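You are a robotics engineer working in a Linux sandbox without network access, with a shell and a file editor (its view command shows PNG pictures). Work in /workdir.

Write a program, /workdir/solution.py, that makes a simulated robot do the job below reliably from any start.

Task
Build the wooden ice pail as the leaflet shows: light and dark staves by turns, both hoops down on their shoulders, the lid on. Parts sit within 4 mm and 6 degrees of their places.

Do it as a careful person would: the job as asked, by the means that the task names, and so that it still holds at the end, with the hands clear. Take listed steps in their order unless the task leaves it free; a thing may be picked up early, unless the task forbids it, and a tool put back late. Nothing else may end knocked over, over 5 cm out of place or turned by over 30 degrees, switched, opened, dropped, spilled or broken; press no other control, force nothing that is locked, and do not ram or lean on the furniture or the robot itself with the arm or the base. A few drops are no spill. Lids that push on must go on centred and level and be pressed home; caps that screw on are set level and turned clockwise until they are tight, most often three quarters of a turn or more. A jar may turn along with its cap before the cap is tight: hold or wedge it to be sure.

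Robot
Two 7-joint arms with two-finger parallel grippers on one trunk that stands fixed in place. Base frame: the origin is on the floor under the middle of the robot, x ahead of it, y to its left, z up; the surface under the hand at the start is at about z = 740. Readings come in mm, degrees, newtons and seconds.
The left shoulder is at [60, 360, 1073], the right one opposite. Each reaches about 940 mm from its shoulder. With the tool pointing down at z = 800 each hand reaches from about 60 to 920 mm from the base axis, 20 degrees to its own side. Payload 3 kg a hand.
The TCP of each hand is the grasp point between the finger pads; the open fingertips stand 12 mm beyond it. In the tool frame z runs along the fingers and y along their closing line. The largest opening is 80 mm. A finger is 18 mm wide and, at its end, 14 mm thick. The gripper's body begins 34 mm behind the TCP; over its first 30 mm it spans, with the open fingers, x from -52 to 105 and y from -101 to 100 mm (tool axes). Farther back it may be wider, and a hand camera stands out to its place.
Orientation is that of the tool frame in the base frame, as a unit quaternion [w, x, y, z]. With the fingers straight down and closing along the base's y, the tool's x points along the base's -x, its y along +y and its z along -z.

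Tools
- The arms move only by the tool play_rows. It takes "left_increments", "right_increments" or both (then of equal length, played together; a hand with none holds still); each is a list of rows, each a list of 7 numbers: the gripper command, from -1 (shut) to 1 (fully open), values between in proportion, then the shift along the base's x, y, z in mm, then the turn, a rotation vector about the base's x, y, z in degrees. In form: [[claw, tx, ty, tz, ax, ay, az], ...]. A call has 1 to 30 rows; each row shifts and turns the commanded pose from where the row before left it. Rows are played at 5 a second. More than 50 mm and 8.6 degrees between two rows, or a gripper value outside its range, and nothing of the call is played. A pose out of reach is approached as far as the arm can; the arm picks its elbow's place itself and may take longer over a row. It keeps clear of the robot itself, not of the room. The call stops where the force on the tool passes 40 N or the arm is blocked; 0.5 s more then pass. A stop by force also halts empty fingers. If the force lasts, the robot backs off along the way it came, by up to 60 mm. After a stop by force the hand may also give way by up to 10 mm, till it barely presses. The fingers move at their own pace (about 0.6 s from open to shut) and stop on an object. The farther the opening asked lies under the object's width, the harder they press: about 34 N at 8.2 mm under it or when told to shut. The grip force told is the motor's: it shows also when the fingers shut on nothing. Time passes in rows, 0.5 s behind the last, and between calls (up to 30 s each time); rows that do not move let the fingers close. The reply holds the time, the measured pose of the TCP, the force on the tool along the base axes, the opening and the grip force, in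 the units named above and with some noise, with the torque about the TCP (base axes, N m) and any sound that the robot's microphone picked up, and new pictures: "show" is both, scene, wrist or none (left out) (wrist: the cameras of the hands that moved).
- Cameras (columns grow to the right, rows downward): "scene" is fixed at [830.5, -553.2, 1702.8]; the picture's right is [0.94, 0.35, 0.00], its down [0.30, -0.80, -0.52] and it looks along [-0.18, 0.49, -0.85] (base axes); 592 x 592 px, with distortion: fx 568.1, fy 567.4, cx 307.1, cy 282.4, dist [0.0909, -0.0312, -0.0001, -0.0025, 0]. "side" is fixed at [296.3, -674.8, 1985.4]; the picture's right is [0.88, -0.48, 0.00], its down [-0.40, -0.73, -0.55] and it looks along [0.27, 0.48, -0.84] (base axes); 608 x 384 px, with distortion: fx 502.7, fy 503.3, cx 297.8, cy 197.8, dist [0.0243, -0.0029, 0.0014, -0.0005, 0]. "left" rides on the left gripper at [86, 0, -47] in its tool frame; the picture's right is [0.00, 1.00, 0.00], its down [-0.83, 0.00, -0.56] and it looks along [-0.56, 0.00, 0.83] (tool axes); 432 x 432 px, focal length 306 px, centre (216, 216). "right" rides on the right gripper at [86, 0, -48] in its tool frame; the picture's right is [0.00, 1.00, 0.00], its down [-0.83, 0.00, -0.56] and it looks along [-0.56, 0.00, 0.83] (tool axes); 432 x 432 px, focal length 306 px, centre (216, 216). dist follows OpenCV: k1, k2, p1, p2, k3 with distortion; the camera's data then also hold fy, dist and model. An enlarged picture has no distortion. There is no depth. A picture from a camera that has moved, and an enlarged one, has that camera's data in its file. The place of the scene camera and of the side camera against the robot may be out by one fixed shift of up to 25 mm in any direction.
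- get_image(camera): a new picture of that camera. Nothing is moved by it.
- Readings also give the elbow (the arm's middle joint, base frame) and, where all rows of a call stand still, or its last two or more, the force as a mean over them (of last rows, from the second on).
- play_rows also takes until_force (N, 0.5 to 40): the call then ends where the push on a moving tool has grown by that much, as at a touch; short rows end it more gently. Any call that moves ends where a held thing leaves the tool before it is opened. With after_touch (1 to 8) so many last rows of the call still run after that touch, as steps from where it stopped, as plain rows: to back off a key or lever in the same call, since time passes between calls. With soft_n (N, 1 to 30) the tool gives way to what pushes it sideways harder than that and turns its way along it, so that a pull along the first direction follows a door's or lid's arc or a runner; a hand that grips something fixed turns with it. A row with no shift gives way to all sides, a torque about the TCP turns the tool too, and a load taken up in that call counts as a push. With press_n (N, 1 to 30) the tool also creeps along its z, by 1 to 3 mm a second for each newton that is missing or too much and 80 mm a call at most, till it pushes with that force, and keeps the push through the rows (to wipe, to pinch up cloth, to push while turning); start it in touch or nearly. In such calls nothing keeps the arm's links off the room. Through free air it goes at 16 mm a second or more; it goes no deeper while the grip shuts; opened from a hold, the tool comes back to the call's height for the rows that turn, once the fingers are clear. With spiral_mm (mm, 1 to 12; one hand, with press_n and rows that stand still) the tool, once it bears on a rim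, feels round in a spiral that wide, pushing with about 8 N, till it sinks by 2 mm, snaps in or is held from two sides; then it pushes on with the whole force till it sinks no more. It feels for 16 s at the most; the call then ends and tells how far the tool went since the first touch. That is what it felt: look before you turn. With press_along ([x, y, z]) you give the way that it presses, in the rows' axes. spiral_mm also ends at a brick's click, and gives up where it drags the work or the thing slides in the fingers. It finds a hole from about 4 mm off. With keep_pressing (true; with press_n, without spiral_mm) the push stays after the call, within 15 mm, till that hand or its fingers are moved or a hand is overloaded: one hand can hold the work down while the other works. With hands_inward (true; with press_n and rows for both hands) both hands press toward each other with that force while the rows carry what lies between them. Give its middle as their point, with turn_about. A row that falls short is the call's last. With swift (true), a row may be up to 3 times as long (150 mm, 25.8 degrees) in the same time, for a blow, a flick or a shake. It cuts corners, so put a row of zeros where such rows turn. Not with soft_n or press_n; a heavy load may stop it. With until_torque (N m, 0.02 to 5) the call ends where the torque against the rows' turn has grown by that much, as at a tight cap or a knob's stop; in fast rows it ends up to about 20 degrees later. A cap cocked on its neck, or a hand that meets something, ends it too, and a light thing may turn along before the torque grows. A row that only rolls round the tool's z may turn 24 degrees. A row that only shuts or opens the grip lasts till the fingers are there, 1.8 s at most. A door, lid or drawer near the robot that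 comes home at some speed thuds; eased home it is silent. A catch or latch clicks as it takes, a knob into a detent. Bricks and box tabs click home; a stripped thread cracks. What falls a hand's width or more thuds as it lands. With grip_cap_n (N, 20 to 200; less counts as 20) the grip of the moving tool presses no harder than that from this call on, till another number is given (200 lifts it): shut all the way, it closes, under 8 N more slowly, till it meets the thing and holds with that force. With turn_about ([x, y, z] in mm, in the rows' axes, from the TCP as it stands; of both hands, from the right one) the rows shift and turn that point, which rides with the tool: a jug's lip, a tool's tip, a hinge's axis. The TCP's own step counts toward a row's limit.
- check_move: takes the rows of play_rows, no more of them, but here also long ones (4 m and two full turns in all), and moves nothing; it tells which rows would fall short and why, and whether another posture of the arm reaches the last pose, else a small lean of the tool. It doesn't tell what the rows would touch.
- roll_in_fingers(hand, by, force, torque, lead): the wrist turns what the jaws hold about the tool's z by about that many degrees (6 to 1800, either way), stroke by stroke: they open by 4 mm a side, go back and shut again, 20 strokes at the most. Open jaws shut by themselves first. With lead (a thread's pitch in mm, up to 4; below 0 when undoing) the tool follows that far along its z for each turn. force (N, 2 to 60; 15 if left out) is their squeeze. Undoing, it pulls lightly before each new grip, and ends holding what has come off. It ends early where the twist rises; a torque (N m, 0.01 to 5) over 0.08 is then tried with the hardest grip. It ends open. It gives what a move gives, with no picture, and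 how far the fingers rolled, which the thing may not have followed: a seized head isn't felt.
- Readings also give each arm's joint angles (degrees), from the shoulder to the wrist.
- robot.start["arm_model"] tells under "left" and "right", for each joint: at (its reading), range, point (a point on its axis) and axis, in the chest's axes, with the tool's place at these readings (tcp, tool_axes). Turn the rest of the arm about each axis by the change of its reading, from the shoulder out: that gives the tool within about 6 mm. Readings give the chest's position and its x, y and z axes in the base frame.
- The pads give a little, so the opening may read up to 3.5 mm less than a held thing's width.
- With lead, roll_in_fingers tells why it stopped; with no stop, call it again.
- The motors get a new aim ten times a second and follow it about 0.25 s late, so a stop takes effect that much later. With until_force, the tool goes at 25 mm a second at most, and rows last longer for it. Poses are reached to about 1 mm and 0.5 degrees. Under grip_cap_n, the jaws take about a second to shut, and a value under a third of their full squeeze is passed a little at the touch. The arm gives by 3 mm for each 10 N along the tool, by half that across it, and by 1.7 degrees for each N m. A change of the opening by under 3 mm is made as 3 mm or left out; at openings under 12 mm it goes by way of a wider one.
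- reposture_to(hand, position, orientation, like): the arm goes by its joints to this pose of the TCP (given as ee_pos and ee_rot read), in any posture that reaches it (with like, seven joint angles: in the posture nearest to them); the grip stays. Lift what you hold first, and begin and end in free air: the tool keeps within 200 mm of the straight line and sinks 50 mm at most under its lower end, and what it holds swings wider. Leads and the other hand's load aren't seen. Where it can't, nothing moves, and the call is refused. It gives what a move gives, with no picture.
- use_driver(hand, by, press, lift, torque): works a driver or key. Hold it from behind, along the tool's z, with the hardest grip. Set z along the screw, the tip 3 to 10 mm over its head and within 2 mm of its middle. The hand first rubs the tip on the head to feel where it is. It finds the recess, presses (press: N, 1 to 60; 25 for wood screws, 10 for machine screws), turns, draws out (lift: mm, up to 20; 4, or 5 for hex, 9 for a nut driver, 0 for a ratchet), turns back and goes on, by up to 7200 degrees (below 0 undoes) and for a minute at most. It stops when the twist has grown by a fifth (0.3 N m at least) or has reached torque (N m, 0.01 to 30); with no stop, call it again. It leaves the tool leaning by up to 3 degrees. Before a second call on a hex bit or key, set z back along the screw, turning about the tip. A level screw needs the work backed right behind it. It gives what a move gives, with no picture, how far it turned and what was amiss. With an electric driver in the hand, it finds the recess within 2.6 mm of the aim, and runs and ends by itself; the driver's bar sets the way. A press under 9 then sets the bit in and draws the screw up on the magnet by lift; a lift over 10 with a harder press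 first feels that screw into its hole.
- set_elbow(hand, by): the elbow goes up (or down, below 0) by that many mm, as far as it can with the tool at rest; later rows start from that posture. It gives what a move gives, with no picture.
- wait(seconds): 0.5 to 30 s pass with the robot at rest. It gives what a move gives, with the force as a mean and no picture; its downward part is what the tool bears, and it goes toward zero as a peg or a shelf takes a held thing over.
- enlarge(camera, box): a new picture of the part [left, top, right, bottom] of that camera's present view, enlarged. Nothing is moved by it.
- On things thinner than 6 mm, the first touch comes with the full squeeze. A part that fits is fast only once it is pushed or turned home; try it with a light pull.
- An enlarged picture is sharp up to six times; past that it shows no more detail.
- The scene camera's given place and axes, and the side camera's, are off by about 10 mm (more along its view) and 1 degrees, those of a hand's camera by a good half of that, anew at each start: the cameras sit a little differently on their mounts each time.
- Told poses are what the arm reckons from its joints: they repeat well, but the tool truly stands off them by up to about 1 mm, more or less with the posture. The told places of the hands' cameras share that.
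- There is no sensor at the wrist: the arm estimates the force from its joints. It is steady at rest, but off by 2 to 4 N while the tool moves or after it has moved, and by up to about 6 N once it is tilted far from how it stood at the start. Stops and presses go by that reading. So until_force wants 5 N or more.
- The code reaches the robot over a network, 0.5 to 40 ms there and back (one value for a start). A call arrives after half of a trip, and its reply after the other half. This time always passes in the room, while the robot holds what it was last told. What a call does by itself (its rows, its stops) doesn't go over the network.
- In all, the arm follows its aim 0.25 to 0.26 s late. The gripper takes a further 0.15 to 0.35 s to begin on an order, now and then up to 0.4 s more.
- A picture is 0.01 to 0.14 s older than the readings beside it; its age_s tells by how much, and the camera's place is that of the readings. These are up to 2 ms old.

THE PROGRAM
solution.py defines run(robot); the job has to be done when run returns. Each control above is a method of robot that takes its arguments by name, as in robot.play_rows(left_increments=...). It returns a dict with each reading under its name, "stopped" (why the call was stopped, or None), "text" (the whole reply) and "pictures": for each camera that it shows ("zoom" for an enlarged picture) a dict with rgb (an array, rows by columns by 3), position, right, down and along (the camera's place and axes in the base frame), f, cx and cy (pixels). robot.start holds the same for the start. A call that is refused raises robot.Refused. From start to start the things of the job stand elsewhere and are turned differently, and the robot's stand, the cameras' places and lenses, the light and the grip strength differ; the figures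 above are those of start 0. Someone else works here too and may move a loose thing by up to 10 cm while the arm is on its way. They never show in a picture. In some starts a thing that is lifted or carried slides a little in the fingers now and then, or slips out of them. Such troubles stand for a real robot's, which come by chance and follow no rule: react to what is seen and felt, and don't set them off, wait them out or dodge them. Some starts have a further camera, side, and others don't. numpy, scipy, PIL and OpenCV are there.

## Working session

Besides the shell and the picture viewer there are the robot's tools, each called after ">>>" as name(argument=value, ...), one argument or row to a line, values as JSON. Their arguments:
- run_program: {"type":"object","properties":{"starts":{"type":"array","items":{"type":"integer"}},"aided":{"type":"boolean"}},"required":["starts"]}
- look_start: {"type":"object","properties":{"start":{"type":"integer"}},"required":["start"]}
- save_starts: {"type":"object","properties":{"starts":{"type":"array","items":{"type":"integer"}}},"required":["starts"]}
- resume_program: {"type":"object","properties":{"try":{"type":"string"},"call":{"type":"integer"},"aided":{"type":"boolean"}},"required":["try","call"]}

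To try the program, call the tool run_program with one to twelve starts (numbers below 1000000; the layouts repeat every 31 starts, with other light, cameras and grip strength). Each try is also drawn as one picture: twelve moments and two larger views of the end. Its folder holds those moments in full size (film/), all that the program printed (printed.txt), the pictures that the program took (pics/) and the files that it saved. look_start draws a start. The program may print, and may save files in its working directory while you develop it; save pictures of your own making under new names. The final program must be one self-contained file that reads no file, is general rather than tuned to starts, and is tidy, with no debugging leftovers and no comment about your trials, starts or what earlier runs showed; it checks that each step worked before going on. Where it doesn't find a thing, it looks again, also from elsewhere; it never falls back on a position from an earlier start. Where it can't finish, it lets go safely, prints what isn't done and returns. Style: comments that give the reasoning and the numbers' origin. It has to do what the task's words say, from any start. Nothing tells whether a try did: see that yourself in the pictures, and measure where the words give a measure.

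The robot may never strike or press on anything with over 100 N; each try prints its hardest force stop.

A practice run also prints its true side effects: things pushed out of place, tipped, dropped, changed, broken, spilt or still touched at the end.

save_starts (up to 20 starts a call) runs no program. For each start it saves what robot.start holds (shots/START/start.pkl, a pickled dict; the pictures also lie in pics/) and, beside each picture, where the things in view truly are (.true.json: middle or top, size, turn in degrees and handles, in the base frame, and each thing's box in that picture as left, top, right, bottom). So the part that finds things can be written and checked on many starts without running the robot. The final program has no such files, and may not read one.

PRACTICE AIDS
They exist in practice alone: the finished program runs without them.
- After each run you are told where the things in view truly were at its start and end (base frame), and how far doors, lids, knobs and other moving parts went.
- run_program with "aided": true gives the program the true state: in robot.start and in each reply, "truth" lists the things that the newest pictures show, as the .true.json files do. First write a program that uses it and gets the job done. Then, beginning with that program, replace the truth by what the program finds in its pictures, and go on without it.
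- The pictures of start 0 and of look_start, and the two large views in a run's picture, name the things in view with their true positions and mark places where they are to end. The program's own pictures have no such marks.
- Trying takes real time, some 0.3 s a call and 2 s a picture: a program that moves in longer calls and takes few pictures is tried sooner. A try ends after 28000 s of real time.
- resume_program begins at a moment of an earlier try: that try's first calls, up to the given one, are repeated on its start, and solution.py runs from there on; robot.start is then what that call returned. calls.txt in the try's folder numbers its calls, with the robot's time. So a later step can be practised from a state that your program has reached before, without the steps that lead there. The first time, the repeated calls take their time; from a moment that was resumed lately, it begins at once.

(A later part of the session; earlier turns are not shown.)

```bash
cd /workdir && cat src/10_head.py src/20_shapes.py
```

```text
"""Builds the wooden ice pail in the leaflet's order.

  1 foot   2 four light staves   3 four dark staves   4 black hoop
  5 brass hoop   6 steel liner   7 drain plate   8 lid

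The fits are a few tenths of a millimetre wide, finer than the told camera
places and the arms' own reckoning.  So every part is an edge model that is
fitted to the hand cameras' pictures, and a held part is lined up against the
pail in pictures that show both at once: what is wrong with a camera's place
is then wrong for both alike and drops out.

Lengths are in mm, angles in degrees, poses are 4 x 4 matrices.
"""
import heapq
import itertools
from collections import defaultdict, namedtuple

import cv2
import numpy as np
from numpy.linalg import inv, norm
from scipy.linalg import block_diag
from scipy.spatial import ConvexHull, KDTree
from scipy.spatial.transform import Rotation


class Setback(Exception):
    """A try at a step did not work out; the text says why."""


# ---------------------------------------------------------------- geometry

UP = np.array([0.0, 0.0, 1.0])


def pose(p=(0, 0, 0), R=None):
    T = np.eye(4)
    T[:3, 3] = p
    if R is not None:
        T[:3, :3] = R
    return T


def rot(axis, degrees):
    return Rotation.from_euler(axis, degrees, degrees=True).as_matrix()


def turned(axis, degrees):
    return pose(R=rot(axis, degrees))


def apply(T, points):
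    return np.asarray(points, float) @ T[:3, :3].T + T[:3, 3]


def from_vector(d):
    """The pose of a shift d[:3] and a rotation vector d[3:]."""
    return pose(d[:3], Rotation.from_rotvec(d[3:], degrees=True).as_matrix())


def to_vector(T):
    return np.r_[T[:3, 3], Rotation.from_matrix(T[:3, :3]).as_rotvec(degrees=True)]


def raised(T, height):
    return pose((0, 0, height)) @ T


def backed(T, distance, axial=False):
    """A tool pose drawn back along its axis, or else as nearly upwards as can be
    without its pads leaving their planes."""
    way = -T[:3, 2] if axial else UP - T[2, 1] * T[:3, 1]
    return pose(distance * way / norm(way)) @ T


def heading(v):
    return np.degrees(np.arctan2(v[1], v[0]))


def direction(degrees):
    return rot('z', degrees)[:, 0]


def wrap(angle, period=360.0):
    return (angle + period / 2) % period - period / 2


def lean(T):
    """The angle between a pose's z axis and the vertical."""
    return np.degrees(np.arccos(np.clip(T[2, 2], -1, 1)))


def grid(*axes):
    return np.array(list(itertools.product(*axes)), float)


def span(half, step):
    n = int(round(half / step))
    return np.arange(-n, n + 1) * step


# ------------------------------------------------------------------ shapes
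# Sizes were measured by triangulation in enlarged pictures of the parts.

TABLE_Z = 740.0
BOARD_Z = 749.0                 # the work board is 9 mm thick
TAN_22 = np.tan(np.pi / 8)      # an octagon's half side per mm of apothem

FOOT_TOP = 30.0                 # rim and middle of the foot are equally high
GROOVE_FLOOR = 10.0
STAVE_APOTHEM = 52.0            # inner face of a 13 mm stave, centred in the 51.7 to 65.35 groove
STAVE_HEIGHT = 110.0
LOWER_SHOULDER, UPPER_SHOULDER = 44.0, 87.0     # above a stave's lower end
PAIL_TOP = GROOVE_FLOOR + STAVE_HEIGHT
LINER_HEIGHT, LINER_FLOOR = 104.0, 4.0
LID_PLUG = 7.0                  # the part of the lid that sinks into the liner


def octagon(apothem, z):
    """Corners of an octagon whose sides face 0, 45, 90 ... degrees."""
    t = np.radians(45.0 * np.arange(8) - 22.5)
    r = apothem / np.cos(np.pi / 8)
    return np.c_[r * np.cos(t), r * np.sin(t), np.full(8, float(z))]


def circle(radius, z, n=24):
    t = np.arange(n) * 2 * np.pi / n
    return np.c_[radius * np.cos(t), radius * np.sin(t), np.full(n, float(z))]


class Shape:
    """A rigid thing: points on its edges, convex solids that hide what is
    behind them, and points on its faces where its colour can be read."""

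    def __init__(self):
        self.points, self.tangents, self.lengths = [], [], []
        self.barrels, self.solids, self.corners, self.paint, self.cloud = [], [], [], [], []

    def line(self, a, b, n):
        a, b = np.asarray(a, float), np.asarray(b, float)
        # The ends are left out: at a corner two edges run into each other.
        for t in np.linspace(0.12, 0.88, n) if n > 1 else [0.5]:
            self.points.append(a + t * (b - a))
            self.tangents.append((b - a) / norm(b - a))
            self.lengths.append(norm(b - a) / n)

    def loop(self, corners, n):
        for a, b in zip(corners, np.roll(corners, -1, axis=0)):
            self.line(a, b, n)

    def ring(self, radius, z, n):
        for p in circle(radius, z, n):
            self.points.append(p)
            self.tangents.append(np.array([-p[1], p[0], 0]) / radius)
            self.lengths.append(2 * np.pi * radius / n)

    def solid(self, *corners):
        corners = np.vstack(corners)
        hull = ConvexHull(corners)
        self.corners.append(corners)
        self.solids.append(np.unique(hull.equations.round(4), axis=0))
        for triangle in corners[hull.simplices]:
            for a, b in zip(triangle, np.roll(triangle, 1, axis=0)):
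                self.cloud.extend(np.linspace(a, b, int(norm(b - a) / 6) + 2))

    def wall(self, *rings):
        """A hollow ring, as one convex solid a side."""
        n = len(rings[0])
        for k in range(n):
            self.solid(*[r[[k, (k + 1) % n]] for r in rings])

    def finish(self):
        for name in ('points', 'tangents', 'lengths', 'paint', 'cloud'):
            setattr(self, name, np.array(getattr(self, name), float))
        self.cloud, self.sparse = (self.cloud[np.unique(self.cloud // cell, axis=0, return_index=True)[1]]
                                   for cell in (4, 14))
        self.middle = (self.cloud.min(0) + self.cloud.max(0)) / 2
        self.radius = norm(self.cloud - self.middle, axis=1).max() + 4
        most = max(len(s) for s in self.solids)
        self.planes = np.array([s[np.arange(most) % len(s)] for s in self.solids])
        return self

    def hides(self, eye, points):
        """Which points lie behind or in this shape (all in its own frame)."""
        rays = eye - points
        t = np.clip(((self.middle - points) * rays).sum(1) / (rays * rays).sum(1), 0, 1)
        near = norm(points + t[:, None] * rays - self.middle, axis=1) < self.radius
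        hidden = np.zeros(len(points), bool)
        if near.any():
            normals = self.planes[..., :3]
            # The solids are shrunk by 0.12 mm so that they don't hide their own edges.
            a = np.einsum('nd,skd->nsk', points[near], normals) + self.planes[..., 3] + 0.12
            b = np.einsum('nd,skd->nsk', rays[near], normals)
            cut = -a / np.where(abs(b) < 1e-9, 1e-9, b)
            enter = np.where(b <= -1e-9, cut, 0).max(2)
            leave = np.where(b > -1e-9, cut, 1).min(2)
            hidden[near] = (enter < leave).any(1)
        return hidden

    def outline(self, eye):
        """Points, tangents and lengths of the edges that can be seen from eye."""
        P, D, L = [self.points], [self.tangents], [self.lengths]
        for radius, low, high in self.barrels:      # a round side's outline moves with the eye
            if norm(eye[:2]) > radius + 1:
                swing = np.degrees(np.arccos(radius / norm(eye[:2])))
                n = max(2, int((high - low) / 6))
                for side in (-swing, swing):
                    foot = radius * direction(heading(eye) + side)
                    P.append(foot + np.linspace(low + 2, high - 2, n)[:, None] * UP)
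                    D.append(np.tile(UP, (n, 1)))
                    L.append(np.full(n, (high - low) / n))
        P, D, L = np.vstack(P), np.vstack(D), np.concatenate(L)
        seen = ~self.hides(eye, P)
        return P[seen], D[seen], L[seen]


def foot_shape():
    """Origin under its middle."""
    s = Shape()
    for apothem, z, n in ((69.15, 30, 8), (66.85, 30, 6), (65.35, 28.3, 6), (49.7, 30, 7),
                          (51.7, 28, 6), (69.15, 10, 6), (69.15, 2, 6)):
        s.loop(octagon(apothem, z), n)
    s.solid(octagon(69.15, 0), octagon(69.15, GROOVE_FLOOR))
    s.solid(octagon(51.7, 0), octagon(51.7, 28), octagon(49.7, 30))
    s.wall(octagon(69.15, 0), octagon(69.15, 30), octagon(66.85, 30),
           octagon(65.35, 28.3), octagon(65.35, 0))
    s.paint = circle(30, 30)
    return s.finish()


def stave_shape():
    """Origin at the lower middle of the flat inner face, x towards the stepped outer face."""
    def section(thick, z):
        inner, outer = 21.18, 21.18 + thick * TAN_22
        return np.array([[0, -inner, z], [thick, -outer, z], [thick, outer, z], [0, inner, z]])

    s = Shape()
    for thick, low, high, n in ((13.05, 1.2, LOWER_SHOULDER, 8), (10.55, LOWER_SHOULDER, UPPER_SHOULDER, 8),
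                                (8.1, UPPER_SHOULDER, 107.05, 4)):
        a, b = section(thick, low), section(thick, high)
        s.solid(a, b)
        for k in range(4):
            s.line(a[k], b[k], n)
        s.line(a[1], a[2], 7)
        s.line(b[1], b[2], 7)
        # The grain changes at each step; seen edge on, these short lines are all that fixes a stave's lean.
        s.line(a[0], a[1], 6)
        s.line(a[3], a[2], 6)
        s.paint += [[x, y, (low + high) / 2 + dz] for x in (0, thick) for y in (-12, 0, 12) for dz in (-5, 5)]
    end, top = section(13.05, 1.2), section(6.05, STAVE_HEIGHT)
    s.solid(section(8.1, 107.05), top)
    s.line(end[0], end[3], 7)
    for edge, n in (([0, 1], 4), ([2, 3], 4), ([0, 3], 8), ([1, 2], 8)):
        s.line(*top[edge], n)
    return s.finish()


def hoop_shape(inner, outer, height, lug_end, lug_height):
    """Origin under its middle, the two lugs along x; their flats are 14 mm wide."""
    s = Shape()
    rings = [octagon(a, z) for a in (inner, outer) for z in (0.3, height)]
    for corners in rings:
        s.loop(corners, 7)
    s.wall(*rings)
    for side in (-1, 1):
        low, high = (np.array([[side * outer, -7, z], [side * lug_end, -7, z],
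                               [side * lug_end, 7, z], [side * outer, 7, z]]) for z in (0.3, lug_height))
        s.solid(low, high)
        for k in range(3):
            s.line(low[k], low[k + 1], 3)
            s.line(high[k], high[k + 1], 3)
        for k in (1, 2):
            s.line(low[k], high[k], 2)
    s.paint = [p for a in (inner, outer) for p in circle(a, height / 2, 8)]
    s.outer = outer
    return s.finish()


def liner_shape():
    s = Shape()
    for radius, z in ((50.5, LINER_HEIGHT), (46.5, LINER_HEIGHT), (50.5, 0.5)):
        s.ring(radius, z, 56)
    s.barrels = [(50.5, 0, LINER_HEIGHT)]
    s.wall(*[circle(r, z) for r in (47.0, 50.5) for z in (0, LINER_HEIGHT)])
    s.solid(circle(50.5, 0), circle(50.5, LINER_FLOOR))
    s.paint = np.vstack([circle(50.5, z) for z in (30, 70)])
    return s.finish()


def drain_shape():
    """A 91 mm plate on a ring, with a post whose knob is 16 mm thick."""
    s = Shape()
    for radius, z, n in ((45.65, 11.8, 64), (8, 68, 14), (8, 86, 14), (6.1, 88.2, 12)):
        s.ring(radius, z, n)
    s.barrels = [(5, 12, 68), (8, 68, 86)]
    s.solid(circle(40, 0), circle(40, 9))
    s.solid(circle(45.6, 9), circle(45.6, 11.8))
    s.solid(circle(5, 11.8, 12), circle(5, 68, 12))
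    s.solid(circle(8, 68, 12), circle(8, 86, 12), circle(6.1, 88.2, 12))
    s.paint = np.vstack([circle(13, 11.8, 8), circle(42, 11.8)])
    return s.finish()


def lid_shape():
    """A 108 mm disc over its plug, with a knob 26 mm thick."""
    s = Shape()
    for radius, z, n in ((53.9, LID_PLUG, 56), (53.9, 14.1, 56), (49.9, 18.2, 56),
                         (13, 29.2, 18), (13, 40.1, 18), (10, 43.1, 16)):
        s.ring(radius, z, n)
    s.barrels = [(13, 29, 40)]
    s.solid(circle(45.5, 0), circle(45.5, LID_PLUG))
    s.solid(circle(53.9, LID_PLUG), circle(53.9, 14.1), circle(49.9, 18.2))
    s.solid(circle(7, 18, 12), circle(7, 29.2, 12))
    s.solid(circle(13, 29.2, 16), circle(13, 40.1, 16), circle(10, 43.1, 16))
    s.paint = circle(35, 18.2)
    return s.finish()


BOARD_HALF = np.array([160.0, 400.0])
# Middles of the eight holders on the board, whose x points away from the robot.
HOLDERS = np.array([(-115.5, side * (105.0 + 83 * k), 0) for side in (1, -1) for k in range(4)])
RAIL_HEIGHT = 12.0


def board_shape():
    """Origin in the middle of its top; each holder is a pair of rails."""
    s = Shape()
    corners = np.array([[-1, -1, 0], [1, -1, 0], [1, 1, 0], [-1, 1, 0]]) * np.r_[BOARD_HALF, 0]
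    s.loop(corners, 50)
    for holder in HOLDERS:
        for side in (-1, 1):
            s.solid(holder + grid((7 * side, 13 * side), (-20, 20), (0, RAIL_HEIGHT)))
    # The table ends 20 to 65 mm in front of the board, and goes on 200 mm and more on its other sides.
    s.corners += [corners, grid((-BOARD_HALF[0] - 55, 360), (-600, 600), [TABLE_Z - BOARD_Z])]
    s.paint = grid(np.arange(-80, 150, 20), np.arange(-380, 390, 20), [0])
    return s.finish()


SHAPES = {
    'board': board_shape(), 'foot': foot_shape(), 'stave': stave_shape(),
    'black hoop': hoop_shape(63.2, 66.15, 16, 82.0, 16),
    'brass hoop': hoop_shape(61.0, 63.85, 12, 79.8, 11.5),
    'liner': liner_shape(), 'drain plate': drain_shape(), 'lid': lid_shape(),
}


def finger_boxes(opening):
    """Low and high corners, in the tool frame, of both pads and both fingers above them."""
    gap = opening / 2
    boxes = []
    for side in (-1, 1):
        for x, ys, zs in ((9.5, (0, 14.5), (-7, 12)), (11, (8, 27), (-34, -7))):
            y = sorted(side * (gap + v) for v in ys)
            boxes.append([(-x, y[0], zs[0]), (x, y[1], zs[1])])
    return np.array(boxes, float)


# The rest of the hand as seen by the other hand's camera, within the told outer bounds.
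BODY_BOXES = np.array([
    [(-21, -102, -100), (21, 102, -34)],        # palm
    [(-52, -19, -90), (-20, 19, -45.5)],        # the box on its back
    [(68, -20, -90), (110, 20, -38)],           # camera
    [(20, -12, -100), (70, 12, -62)],           # its bracket
    [(-88, -88, -260), (88, 88, -98)],          # wrist, whichever way it is turned
], float)


def corners_of(boxes):
    return np.vstack([grid(*zip(*box)) for box in boxes])


BODY_OUTLINE = np.vstack([corners_of(BODY_BOXES[:-1]), circle(88, -98), circle(88, -260)])


def hand_shape(boxes):
    s = Shape()
    for low, high in boxes:
        # 1 mm larger all round, so that a finger's own edges aren't taken for a part's.
        s.solid(grid(*zip(low - 1, high + 1)))
    return s.finish()
```

```bash
cd /workdir && cat src/30_vision.py src/40_arm.py
```

```text
# ------------------------------------------------------------------ vision

PICTURE, FOCAL = 432, 305.8
# How far a tool may truly stand off its told pose: shifts, then turns.
TOOL_DOUBT = (0.7, 0.7, 0.7, 0.12, 0.12, 0.12)
# Between flat pads a part can only slide along them and turn about the closing line (tool axes).
PADS = (2, 0.25, 2, 0.7, 2, 0.25)
# Search width and tolerance in pixels for each round of a fit.
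WIDE = ((14, 8), (10, 5), (6, 3), (4, 2), (3, 1.5), (2, 1))
NARROW = WIDE[2:]
TURNS = 12                      # edge directions that a search tells apart


def turn_of(normals):
    return np.round(np.arctan2(normals[:, 1], normals[:, 0]) * TURNS / np.pi).astype(int) % TURNS


def told_camera(picture):
    """The camera's pose as the robot tells it: x to the right, y down, z along the view."""
    axes = Rotation.from_matrix(np.array([picture[k] for k in ('right', 'down', 'along')]).T)
    return pose(picture['position'], axes.as_matrix())


class Node:
    """A pose relative to a parent (None: the base frame), and what is believed of it beforehand."""

    def __init__(self, T, doubt=TOOL_DOUBT, parent=None):
        self.parent = parent
        self.believe(doubt, T)

    def believe(self, doubt, T=None):
        """doubt: the likely errors, three shifts and three turns, along the parent's axes."""
        self.T = (self.T if T is None else T).copy()
        self.prior, R = self.T.copy(), self.T[:3, :3]
        lever = self.T[:3, 3] if doubt is PADS else np.zeros(3)     # a held part turns about the TCP
        scale = np.block([[R, np.radians(np.cross(lever, R.T).T)], [np.zeros((3, 3)), R]]) / np.c_[list(doubt)]
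        self.stiffness = scale.T @ scale

    def chain(self):
        return (self.parent.chain() if self.parent else []) + [self]

    def world(self):
        return self.parent.world() @ self.T if self.parent else self.T


class Thing:
    """A shape at a pose."""

    def __init__(self, name, shape, node=None):
        self.name, self.shape, self.node = name, shape, node

    def pose(self):
        return self.node.world()

    def middle(self):
        return apply(self.pose(), self.shape.middle)


class View:
    """A hand camera's picture.  tool is the hand's pose when it was taken and
    mount the camera's pose on the hand; a fit may adjust both."""

    def __init__(self, picture, tool, mount):
        self.told, self.tool, self.mount = tool, Node(tool), mount
        self.rgb, self.f = picture['rgb'], picture['f']
        self.centre = np.array([picture['cx'], picture['cy']]) - 0.5
        # The root evens out the grain between bright and dark faces.
        self.image = cv2.GaussianBlur(np.sqrt(self.rgb.astype(np.float32) + 10), (0, 0), 0.7)
        self.burnt = cv2.erode(np.uint8(self.rgb.min(2) >= 245), np.ones((3, 3))) > 0      # white on white
        self.hands = []         # the robot's hands, which hide things in this picture
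        self.maps, self.heed = {}, np.ones((TURNS, PICTURE, PICTURE), np.uint8)

    def camera(self):
        return self.tool.world() @ self.mount.T

    def pixels(self, X):
        return self.f * X[..., :2] / np.maximum(X[..., 2:], 1.0) + self.centre

    def across(self, X, D):
        """Unit normals in the picture of edges along D at X, and their pixels per mm."""
        t = D[:, :2] - X[:, :2] / X[:, 2:] * D[:, 2:]
        length = norm(t, axis=1) + 1e-9
        return np.c_[-t[:, 1], t[:, 0]] / length[:, None], length * self.f / X[:, 2]

    def overlook(self, things):
        """From now on the edges of these things are no evidence for anything else."""
        self.maps, self.heed = {}, np.ones_like(self.heed)
        for thing in things:
            P, D, L = self.edges_of(thing, things)
            A = inv(self.camera()) @ thing.pose()
            X, D = apply(A, P), D @ A[:3, :3].T
            ends = [np.rint(self.pixels(X + side * L[:, None] * D)).astype(int).tolist() for side in (-0.7, 0.7)]
            for a, b, turn in zip(*ends, turn_of(self.across(X, D)[0])):
                for k in range(turn - 2, turn + 3):
                    cv2.line(self.heed[k % TURNS], a, b, 0, 4)

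    def unhidden(self, points, others):
        """Which points (base frame) are hidden neither by others nor by the fingers."""
        eye = self.camera()[:3, 3]
        seen = np.ones(len(points), bool)
        for other in list(others) + self.hands:
            if seen.any():
                back = inv(other.pose())
                seen[seen] = ~other.shape.hides(apply(back, eye), apply(back, points[seen]))
        return seen

    def shows(self, points, others=()):
        """Which points are in the picture and not hidden."""
        X = apply(inv(self.camera()), points)
        u = self.pixels(X)
        seen = (X[:, 2] > 20) & (u > 4).all(1) & (u < PICTURE - 5).all(1)
        seen[seen] = self.unhidden(points[seen], others)
        return seen

    def edges_of(self, thing, others):
        """The thing's edge points, tangents and lengths that this picture should show."""
        T = thing.pose()
        P, D, L = thing.shape.outline(apply(inv(T), self.camera()[:3, 3]))
        seen = self.shows(apply(T, P), [o for o in others if o is not thing])
        return P[seen], D[seen], L[seen]

    def nearest_edges(self, u, normals, width, tolerance):
        """Along each normal: the offset of the likeliest edge, and its strength (0: none)."""
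        steps = np.arange(-width - 1, width + 1.01, 0.5)
        along = np.c_[normals[:, 1], -normals[:, 0]]
        profile = 0
        for k in (-2, -1, 0, 1, 2):
            at = (u[:, None] + steps[None, :, None] * normals[:, None] + k * along[:, None]).astype(np.float32)
            profile = profile + cv2.remap(self.image, at[..., 0], at[..., 1], cv2.INTER_CUBIC,
                                          borderMode=cv2.BORDER_REPLICATE) / 5
        slope = norm(profile[:, 2:] - profile[:, :-2], axis=2)
        steps = steps[2:-2]
        a, b, c = slope[:, :-2], slope[:, 1:-1], slope[:, 2:]
        peak = (b > a) & (b >= c) & (b > 0.14)          # grain alone stays under this
        best = (peak * np.sqrt(b) * np.exp(-0.5 * (steps / tolerance) ** 2)).argmax(1)
        a, b, c, peak = (v[np.arange(len(u)), best] for v in (a, b, c, peak))
        return steps[best] + 0.25 * (a - c) / np.minimum(a - 2 * b + c, -1e-6), b * peak

    def edge_maps(self, spread):
        """For each edge direction, how much more edge lies within spread pixels than is usual there."""
        if spread not in self.maps:
            gx, gy = (cv2.Sobel(self.image, cv2.CV_32F, *d) / 8 for d in ((1, 0), (0, 1)))
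            c, s = (cv2.GaussianBlur(m.sum(2), (0, 0), 0.8) for m in (gx * gx - gy * gy, 2 * gx * gy))
            power = np.hypot(c, s)
            strength = power / (power + max(0.03, 8 * np.median(power)))
            angle = np.arctan2(s, c) / 2
            disc = cv2.getStructuringElement(cv2.MORPH_ELLIPSE, (2 * spread - 1,) * 2)
            maps = [self.heed[k] * strength * np.cos(angle - k * np.pi / TURNS) ** 16 for k in range(TURNS)]
            maps = np.array([cv2.GaussianBlur(cv2.dilate(m, disc), (0, 0), 0.5 * spread) for m in maps], np.float32)
            self.maps[spread] = maps - 0.7 * cv2.GaussianBlur(maps.mean(0), (0, 0), 4.0 * spread)
        return self.maps[spread]

    def scan(self, shape, T, shifts, step, others):
        """Edge evidence for the shape at T moved by each shift (base frame), which lie step mm
        apart, and the length of edge in pixels that it rests on."""
        camera = self.camera()
        A = inv(camera) @ T
        middle = apply(A, shape.middle)
        slack = self.f * (shape.radius + norm(shifts, axis=1).max()) / max(middle[2], 1.0)
        if middle[2] < 40 or abs(self.pixels(middle) - PICTURE / 2).max() > PICTURE / 2 + slack:
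            return 0.0, 0.0
        P, D, L = shape.outline(inv(A)[:3, 3])
        X = apply(A, P)
        keep = np.flatnonzero((X[:, 2] > 20) & self.unhidden(apply(T, P), others))
        if len(keep) < 8:
            return 0.0, 0.0
        every = len(keep) // 140 + 1
        X, D, L = X[keep[::every]], D[keep[::every]], L[keep[::every]] * every
        normals, scale = self.across(X, D @ A[:3, :3].T)
        maps = self.edge_maps(int(np.clip(round(0.6 * step * self.f / np.median(X[:, 2])), 1, 8)))
        u = self.pixels(X.astype(np.float32) + (shifts @ camera[:3, :3]).astype(np.float32)[:, None])
        u = np.rint(u).astype(np.int32)
        inside = ((u >= 0) & (u < PICTURE)).all(2)
        u *= inside[..., None]
        return (maps[turn_of(normals), u[..., 1], u[..., 0]] * inside) @ (L * scale), inside @ (L * scale)

    def colour(self, thing, others):
        """The median colour of the thing's faces, or None if too little of them shows."""
        T, camera = thing.pose(), self.camera()
        paint = thing.shape.paint
        paint = apply(T, paint[~thing.shape.hides(apply(inv(T), camera[:3, 3]), paint)])
        paint = paint[self.shows(paint, [o for o in others if o is not thing])]
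        if len(paint) < 4:
            return None
        u = np.rint(self.pixels(apply(inv(camera), paint))).astype(int)
        return np.median(self.rgb[u[:, 1], u[:, 0]], axis=0) + 1.0


def scan(views, shape, poses, shifts, step, others=(), count=1, ground=None):
    """Tries each pose at each shift; returns the best-scoring places, each well apart from the better
    ones.  With a Ground, each place is first lowered onto it, and left out if it couldn't stay there."""
    found = []
    for T in poses:
        moves = shifts
        if ground:
            T, moves = ground.rest(shape, T, shifts)
        if len(moves):
            sums, lengths = zip(*[v.scan(shape, T, moves, step, others) for v in views])
            # The added length keeps a few edges at a picture's border from scoring well.
            scores = sum(sums, np.zeros(len(moves))) / (sum(lengths) + 250.0)
            found.append((scores.max(), pose(moves[scores.argmax()]) @ T))
    best = []
    for _, T in sorted(found, key=lambda entry: -entry[0]):
        if len(best) < count and all(norm(T[:3, 3] - U[:3, 3]) > 2.5 * step for U in best):
            best.append(T)
    return best


def search(views, shape, poses, half, step, others=(), count=1, ground=None):
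    """Scans over the table, up to half (x, y) from each pose."""
    # What shows of a shape changes with its place, so a wide area is taken tile by tile.
    tiles = np.ceil(np.array(half) / 65.0).astype(int)
    reach = np.array(half) / tiles
    middles = grid(*[(2 * np.arange(n) - n + 1) * r for n, r in zip(tiles, reach)], [0])
    return scan(views, shape, [pose(m) @ T for m in middles for T in poses],
                grid(span(reach[0], step), span(reach[1], step), [0]), step, others, count, ground)


class Match:
    """A thing's edge points in one view, paired with edges found in the picture."""

    def __init__(self, view, thing, edges, width, tolerance):
        self.view, self.thing = view, thing
        P, D, L = edges
        A = inv(view.camera()) @ thing.pose()
        X = apply(A, P)
        u = view.pixels(X)
        self.normals, scale = view.across(X, D @ A[:3, :3].T)
        offsets, strength = view.nearest_edges(u, self.normals, width, tolerance)
        self.points, self.found = P, u + offsets[:, None] * self.normals
        # Points that crowd together in the picture tell no more than one of them does.
        self.share = np.minimum(1.0, L * scale / 6)
        self.weights = np.minimum(1.0, strength / 0.6) * self.share
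        self.hits = (strength > 0) & (abs(offsets) < 1.3)
        self.marks = np.minimum(1.0, strength / 0.5) * np.exp(-0.5 * (offsets / np.hypot(0.8, 0.15 * scale)) ** 2)
        column, row = np.clip(np.rint(u), 0, PICTURE - 1).astype(int).T
        overlooked = view.heed[turn_of(self.normals), row, column] == 0
        self.marks[overlooked] = 0.0
        # Where no edge could show, its absence counts for less.
        self.share[overlooked] *= 0.3
        self.share[view.burnt[row, column] & (self.marks < 0.3)] *= 0.45

    def linearise(self, index):
        """Residuals in pixels, and their derivatives by the nodes in index."""
        view, camera = self.view, self.view.camera()
        W = apply(self.thing.pose(), self.points)
        X = apply(inv(camera), W)
        residuals = ((view.pixels(X) - self.found) * self.normals).sum(1)
        slope = np.c_[self.normals, -(self.normals * X[:, :2]).sum(1) / X[:, 2]] * (view.f / X[:, 2:])
        slope = slope @ camera[:3, :3].T
        frames = [(n, n.world(), 1) for n in self.thing.node.chain()]
        frames += [(n, n.world(), -1) for n in view.tool.chain()] + [(view.mount, camera, -1)]
        J = np.zeros((len(W), 6 * len(index)))
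        for node, F, sign in frames:
            if node in index:
                g = slope @ F[:3, :3]
                k = 6 * index[node]
                J[:, k:k + 6] += sign * np.c_[g, np.radians(np.cross(apply(inv(F), W), g))]
        return residuals, J


def adjust(matches, nodes, tolerance, rounds=3):
    """Gauss-Newton steps on the nodes; residuals well over tolerance count for little."""
    index = {node: k for k, node in enumerate(nodes)}
    for _ in range(rounds):
        H = block_diag(*[n.stiffness for n in nodes])
        b = H @ np.concatenate([to_vector(inv(n.prior) @ n.T) for n in nodes])
        for match in matches:
            r, J = match.linearise(index)
            # Neighbouring points err together, so each is credited with 1 px, not its own 0.2 px.
            w = match.weights / (1 + (r / (0.5 * tolerance)) ** 2)
            H += J.T @ (J * w[:, None])
            b += J.T @ (w * r)
        for node, d in zip(nodes, np.linalg.solve(H, -b).reshape(-1, 6)):
            node.T = node.T @ from_vector(d)


def pair_up(pairs, others, width, tolerance, cache=None):
    cache = {} if cache is None else cache
    for view, thing in pairs:
        if (view, thing) not in cache:
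            cache[view, thing] = view.edges_of(thing, others)
    return [Match(v, t, cache[v, t], width, tolerance) for v, t in pairs if len(cache[v, t][0]) >= 3]


def fit(pairs, nodes, others=(), schedule=WIDE):
    """Moves the nodes till each (view, thing) pair's edges lie on the picture's; returns the matches."""
    cache = {}
    for k, (width, tolerance) in enumerate(schedule):
        if k == 2:
            cache = {}          # what is hidden may have changed with the first, large steps
        adjust(pair_up(pairs, others, width, tolerance, cache), nodes, tolerance)
    return pair_up(pairs, others, 2, 1, cache)


def support(matches, thing=None):
    """The share of a thing's expected edges that the pictures really show."""
    mine = [m for m in matches if thing is None or m.thing is thing]
    return sum((m.share * m.marks).sum() for m in mine) / (sum(m.share.sum() for m in mine) + 3.0)


# -------------------------------------------------------------------- arms

DOWN = np.diag([-1.0, 1.0, -1.0])       # fingers straight down, camera on the robot's side
# From the arm model: the wrist's centre lies 207 mm behind the TCP and 88 mm beside the tool's
# axis, and gets 719 mm from the shoulder when the elbow is straight.
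WRIST_BEHIND, WRIST_BESIDE, STRETCH_LIMIT = 207.0, 88.0, 712.0
# Joint 7 lets the tool turn from -119 to 209 degrees (mirrored on the left) against the arm's heading.
ROLL_RANGE = (-119.0, 209.0)


def tool_axes(yaw, tilt=0.0):
    """Tool axes turned by yaw; tilt above 0 swings the fingers away from the camera's side."""
    return rot('z', yaw) @ rot('y', -tilt) @ DOWN


class Arm:
    def __init__(self, robot, name):
        self.robot, self.name = robot, name
        self.side = 1 if name == 'right' else -1
        self.shoulder = np.array([60.0, -360.0 * self.side, 1073.0])
        self.claw, self.held, self.stopped = 1.0, None, None
        self.reply, self.told_mounts = robot.start, []
        # The told mount is off by about 6 mm and 0.6 degrees.
        self.mount = Node(self.told_mount(robot.get_image(camera=name)['pictures'][name]), (7, 7, 7, 0.7, 0.7, 0.7))
        self.node = Node(np.eye(4))     # what is held hangs on this
        self.grip, self.source = None, None     # the Grip with which it is held, and the tool pose it was taken at
        # The joints stick and slip, so the tool is at up to 0.5 mm from its aim.
        self.at = self.aim = self.measured()

    @property
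    def at(self):
        return self.node.T

    @at.setter
    def at(self, T):
        self.node.T = T

    def read(self, key):
        return self.reply[f'{self.name}_{key}']

    def measured(self):
        w, x, y, z = self.read('ee_rot')
        return pose(self.read('ee_pos'), Rotation.from_quat([x, y, z, w]).as_matrix())

    def told_mount(self, picture):
        """Where the robot takes the camera to sit on the hand.  The tool's pose is told less finely
        than the camera's, so this is a mean over the pictures that it takes to calibrate the camera."""
        if len(self.told_mounts) < 7:
            self.told_mounts.append(to_vector(inv(self.measured()) @ told_camera(picture)))
        return from_vector(np.mean(self.told_mounts, axis=0))

    def width(self):
        return self.read('grip_width')

    def is_empty(self):
        return self.width() < 1.0

    def holds(self):
        """Whether the opening fits the held part; the pads give by up to 3.5 mm."""
        return max(self.grip.width - 3.8, 1.0) < self.width() < self.grip.width + 2.5

    def stretch(self, T):
        """How far from the shoulder the wrist's centre has to be for a tool pose (or many)."""
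        z = T[..., :3, 2]
        v = T[..., :3, 3] - WRIST_BEHIND * z - self.shoulder
        return np.hypot((v * z).sum(-1), norm(np.cross(v, z), axis=-1) - WRIST_BESIDE)

    def angles(self, T):
        """A tool pose's yaw, unwound as joint 7 has to take it, and its swing off the vertical."""
        x, y, z, w = Rotation.from_matrix(T[:3, :3] @ DOWN).as_quat()
        ahead = heading(T[:3, 3] - self.shoulder)
        middle = ahead + self.side * np.mean(ROLL_RANGE)
        yaw = middle + wrap(2 * np.degrees(np.arctan2(z, w)) - middle)
        return yaw, Rotation.from_matrix(rot('z', -yaw) @ T[:3, :3] @ DOWN).as_rotvec(degrees=True)

    def roll_room(self, T):
        """Roughly how many degrees joint 7 has left at a tool pose."""
        roll = self.side * (self.angles(T)[0] - heading(T[:3, 3] - self.shoulder))
        return min(roll - ROLL_RANGE[0], ROLL_RANGE[1] - roll)

    def between(self, A, B, step, turn):
        """Poses from A (left out) to B, at most step mm and turn degrees apart.  The swing turns
        along with the yaw, so a part that is upright at both ends is upright all the way."""
        (yaw_a, swing_a), (yaw_b, swing_b) = self.angles(A), self.angles(B)
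        rows = max(norm(B[:3, 3] - A[:3, 3]) / step, (abs(yaw_b - yaw_a) + norm(swing_b - swing_a)) / turn)
        return [pose(A[:3, 3] + t * (B[:3, 3] - A[:3, 3]),
                     rot('z', yaw_a + t * (yaw_b - yaw_a))
                     @ from_vector(np.r_[0, 0, 0, swing_a + t * (swing_b - swing_a)])[:3, :3] @ DOWN)
                for t in np.linspace(0, 1, max(1, int(np.ceil(rows))) + 1)[1:]]

    def path(self, targets, step, turn=8.0, start=None):
        starts = [self.aim if start is None else start] + list(targets)
        return [T for A, B in zip(starts, targets) for T in self.between(A, B, step, turn)]

    def within_reach(self, T, limit=STRETCH_LIMIT - 15):
        """The pose, drawn level towards the shoulder as far as the arm needs."""
        while self.stretch(T) > limit and norm((T[:3, 3] - self.shoulder)[:2]) > 300:
            T = pose(-4 * direction(heading(T[:3, 3] - self.shoulder))) @ T
        return T

    def route(self, A, B, height):
        """Corners of a way from A up to a height of the TCP, across, and down to B."""
        up, over = (raised(T, max(0.0, height - T[2, 3])) for T in (A, B))
        across = [self.within_reach(T) for T in self.between(up, over, 90.0, 24.0)[:-1]]
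        return [up] + across + [over, B]

    def rows(self, poses):
        rows = []
        for A, B in zip([self.aim] + poses, poses):
            turn = Rotation.from_matrix(B[:3, :3] @ A[:3, :3].T).as_rotvec(degrees=True)
            rows.append([float(v) for v in (self.claw, *(B[:3, 3] - A[:3, 3]), *turn)])
        return rows

    def can_follow(self, targets):
        """Whether the robot's own check finds the straight moves through targets in reach."""
        rows = self.rows(self.path(targets, 400.0, 60.0))
        try:
            return 'every row is in reach' in self.robot.check_move(**{f'{self.name}_increments': rows})['text']
        except self.robot.Refused:      # more rows or turns than one check takes: the model has to do
            return True

    def play(self, poses, **options):
        """Plays the poses; False if the robot stopped on the way."""
        for k in range(0, len(poses), 30):
            chunk = poses[k:k + 30]
            self.reply = self.robot.play_rows(**{f'{self.name}_increments': self.rows(chunk)}, **options)
            self.at, self.aim, self.stopped = self.measured(), chunk[-1], self.reply['stopped']
            if self.stopped:
                self.aim = self.at
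                return False
        return True

    def move(self, *targets, step=40.0):
        """Straight moves through free air, begun and ended gently so that a held part isn't jerked."""
        corners = [self.aim] + self.path(targets, step)
        corners = corners[:1] + [B for A, B in zip(corners, corners[1:]) if norm(to_vector(inv(A) @ B)) > 0.01]
        poses = []
        for k, (A, B) in enumerate(zip(corners, corners[1:])):
            poses += self.between(A, B, step / 2.5, 3.5) if k in (0, len(corners) - 2) else [B]
        if not self.play(poses):
            raise Setback(f'the {self.name} arm was stopped on its way: {self.stopped}')

    def reposture(self, T, joints):
        """Goes to a pose by the joints, in the posture nearest to the one given; False if refused."""
        x, y, z, w = Rotation.from_matrix(T[:3, :3]).as_quat()
        try:
            self.reply = self.robot.reposture_to(hand=self.name, position=T[:3, 3].tolist(),
                                                 orientation=[w, x, y, z], like=list(joints))
        except self.robot.Refused:
            return False
        self.at = self.aim = self.measured()
        return not self.reply['stopped']

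    def feel(self, target, force, step=4.0):
        """A slow straight move that ends at a touch; True if nothing was touched."""
        return self.play(self.path([target], step, 1.0), until_force=force)

    def ease(self):
        """Takes the push off a hand that bears down on something, so that it won't drop as it lets go."""
        if self.at[2, 3] - self.aim[2, 3] > 1.5:
            self.play([raised(self.aim, self.at[2, 3] - self.aim[2, 3] - 1.0)])

    def put_down(self, T, slow):
        """Goes straight down to T or to a touch, the last mm of the way slowly."""
        if self.feel(raised(T, slow), 7, 4.0):
            self.feel(T, 7, 1.2)
        self.ease()

    def settle(self):
        self.reply = self.robot.wait(seconds=0.5)
        self.at = self.measured()

    def trim(self):
        """Moves on by what the tool lacks of its aim; but half of that is the joints' sticking, and is left."""
        goal, self.aim = self.aim, self.aim @ from_vector(0.5 * to_vector(inv(self.aim) @ self.at))
        self.play([goal])

    def jaws(self, opening):
        """Sets the opening (0: shut with the full squeeze) and waits for the fingers."""
        claw = float(np.clip(opening / 40.0 - 1, -1, 1))
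        if claw != self.claw:
            self.claw = claw
            self.play([self.aim])

    def camera_pose(self, point, distance, yaw, tilt=0.0):
        """The tool pose that has a point in the middle of the picture."""
        axes = tool_axes(yaw, tilt)
        return pose(point - axes @ (self.mount.T[:3, 3] + distance * self.mount.T[:3, 2]), axes)

    def picture(self, points=None, margin=10.0):
        """A View, enlarged to the points (base frame) and margin mm round them."""
        box = None
        if points is not None:
            X = apply(inv(self.at @ self.mount.T), points)
            X = X[X[:, 2] > 20]
            if len(X):
                u = FOCAL * X[:, :2] / X[:, 2:] + PICTURE / 2
                pad = FOCAL * margin / X[:, 2:]
                low, high = np.clip((u - pad).min(0), 0, PICTURE), np.clip((u + pad).max(0), 0, PICTURE)
                size = int(max((high - low).max(), PICTURE / 6))        # sharp up to six times
                corner = np.clip((low + high - size) / 2, 0, PICTURE - size).astype(int)
                if size < 0.9 * PICTURE:
                    box = [int(v) for v in (*corner, *(corner + size))]
        reply = self.robot.enlarge(camera=self.name, box=box) if box else self.robot.get_image(camera=self.name)
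        picture = reply['pictures']['zoom' if box else self.name]
        self.at = told_camera(picture) @ inv(self.told_mount(picture))
        view = View(picture, self.at, self.mount)
        view.hands = [Thing('fingers', hand_shape(finger_boxes(self.width())), view.tool)]
        # After a stop the aim is known only roughly; on average it lies where the tool does.
        self.aim = self.aim @ from_vector(0.3 * to_vector(inv(self.aim) @ self.at))
        return view
```

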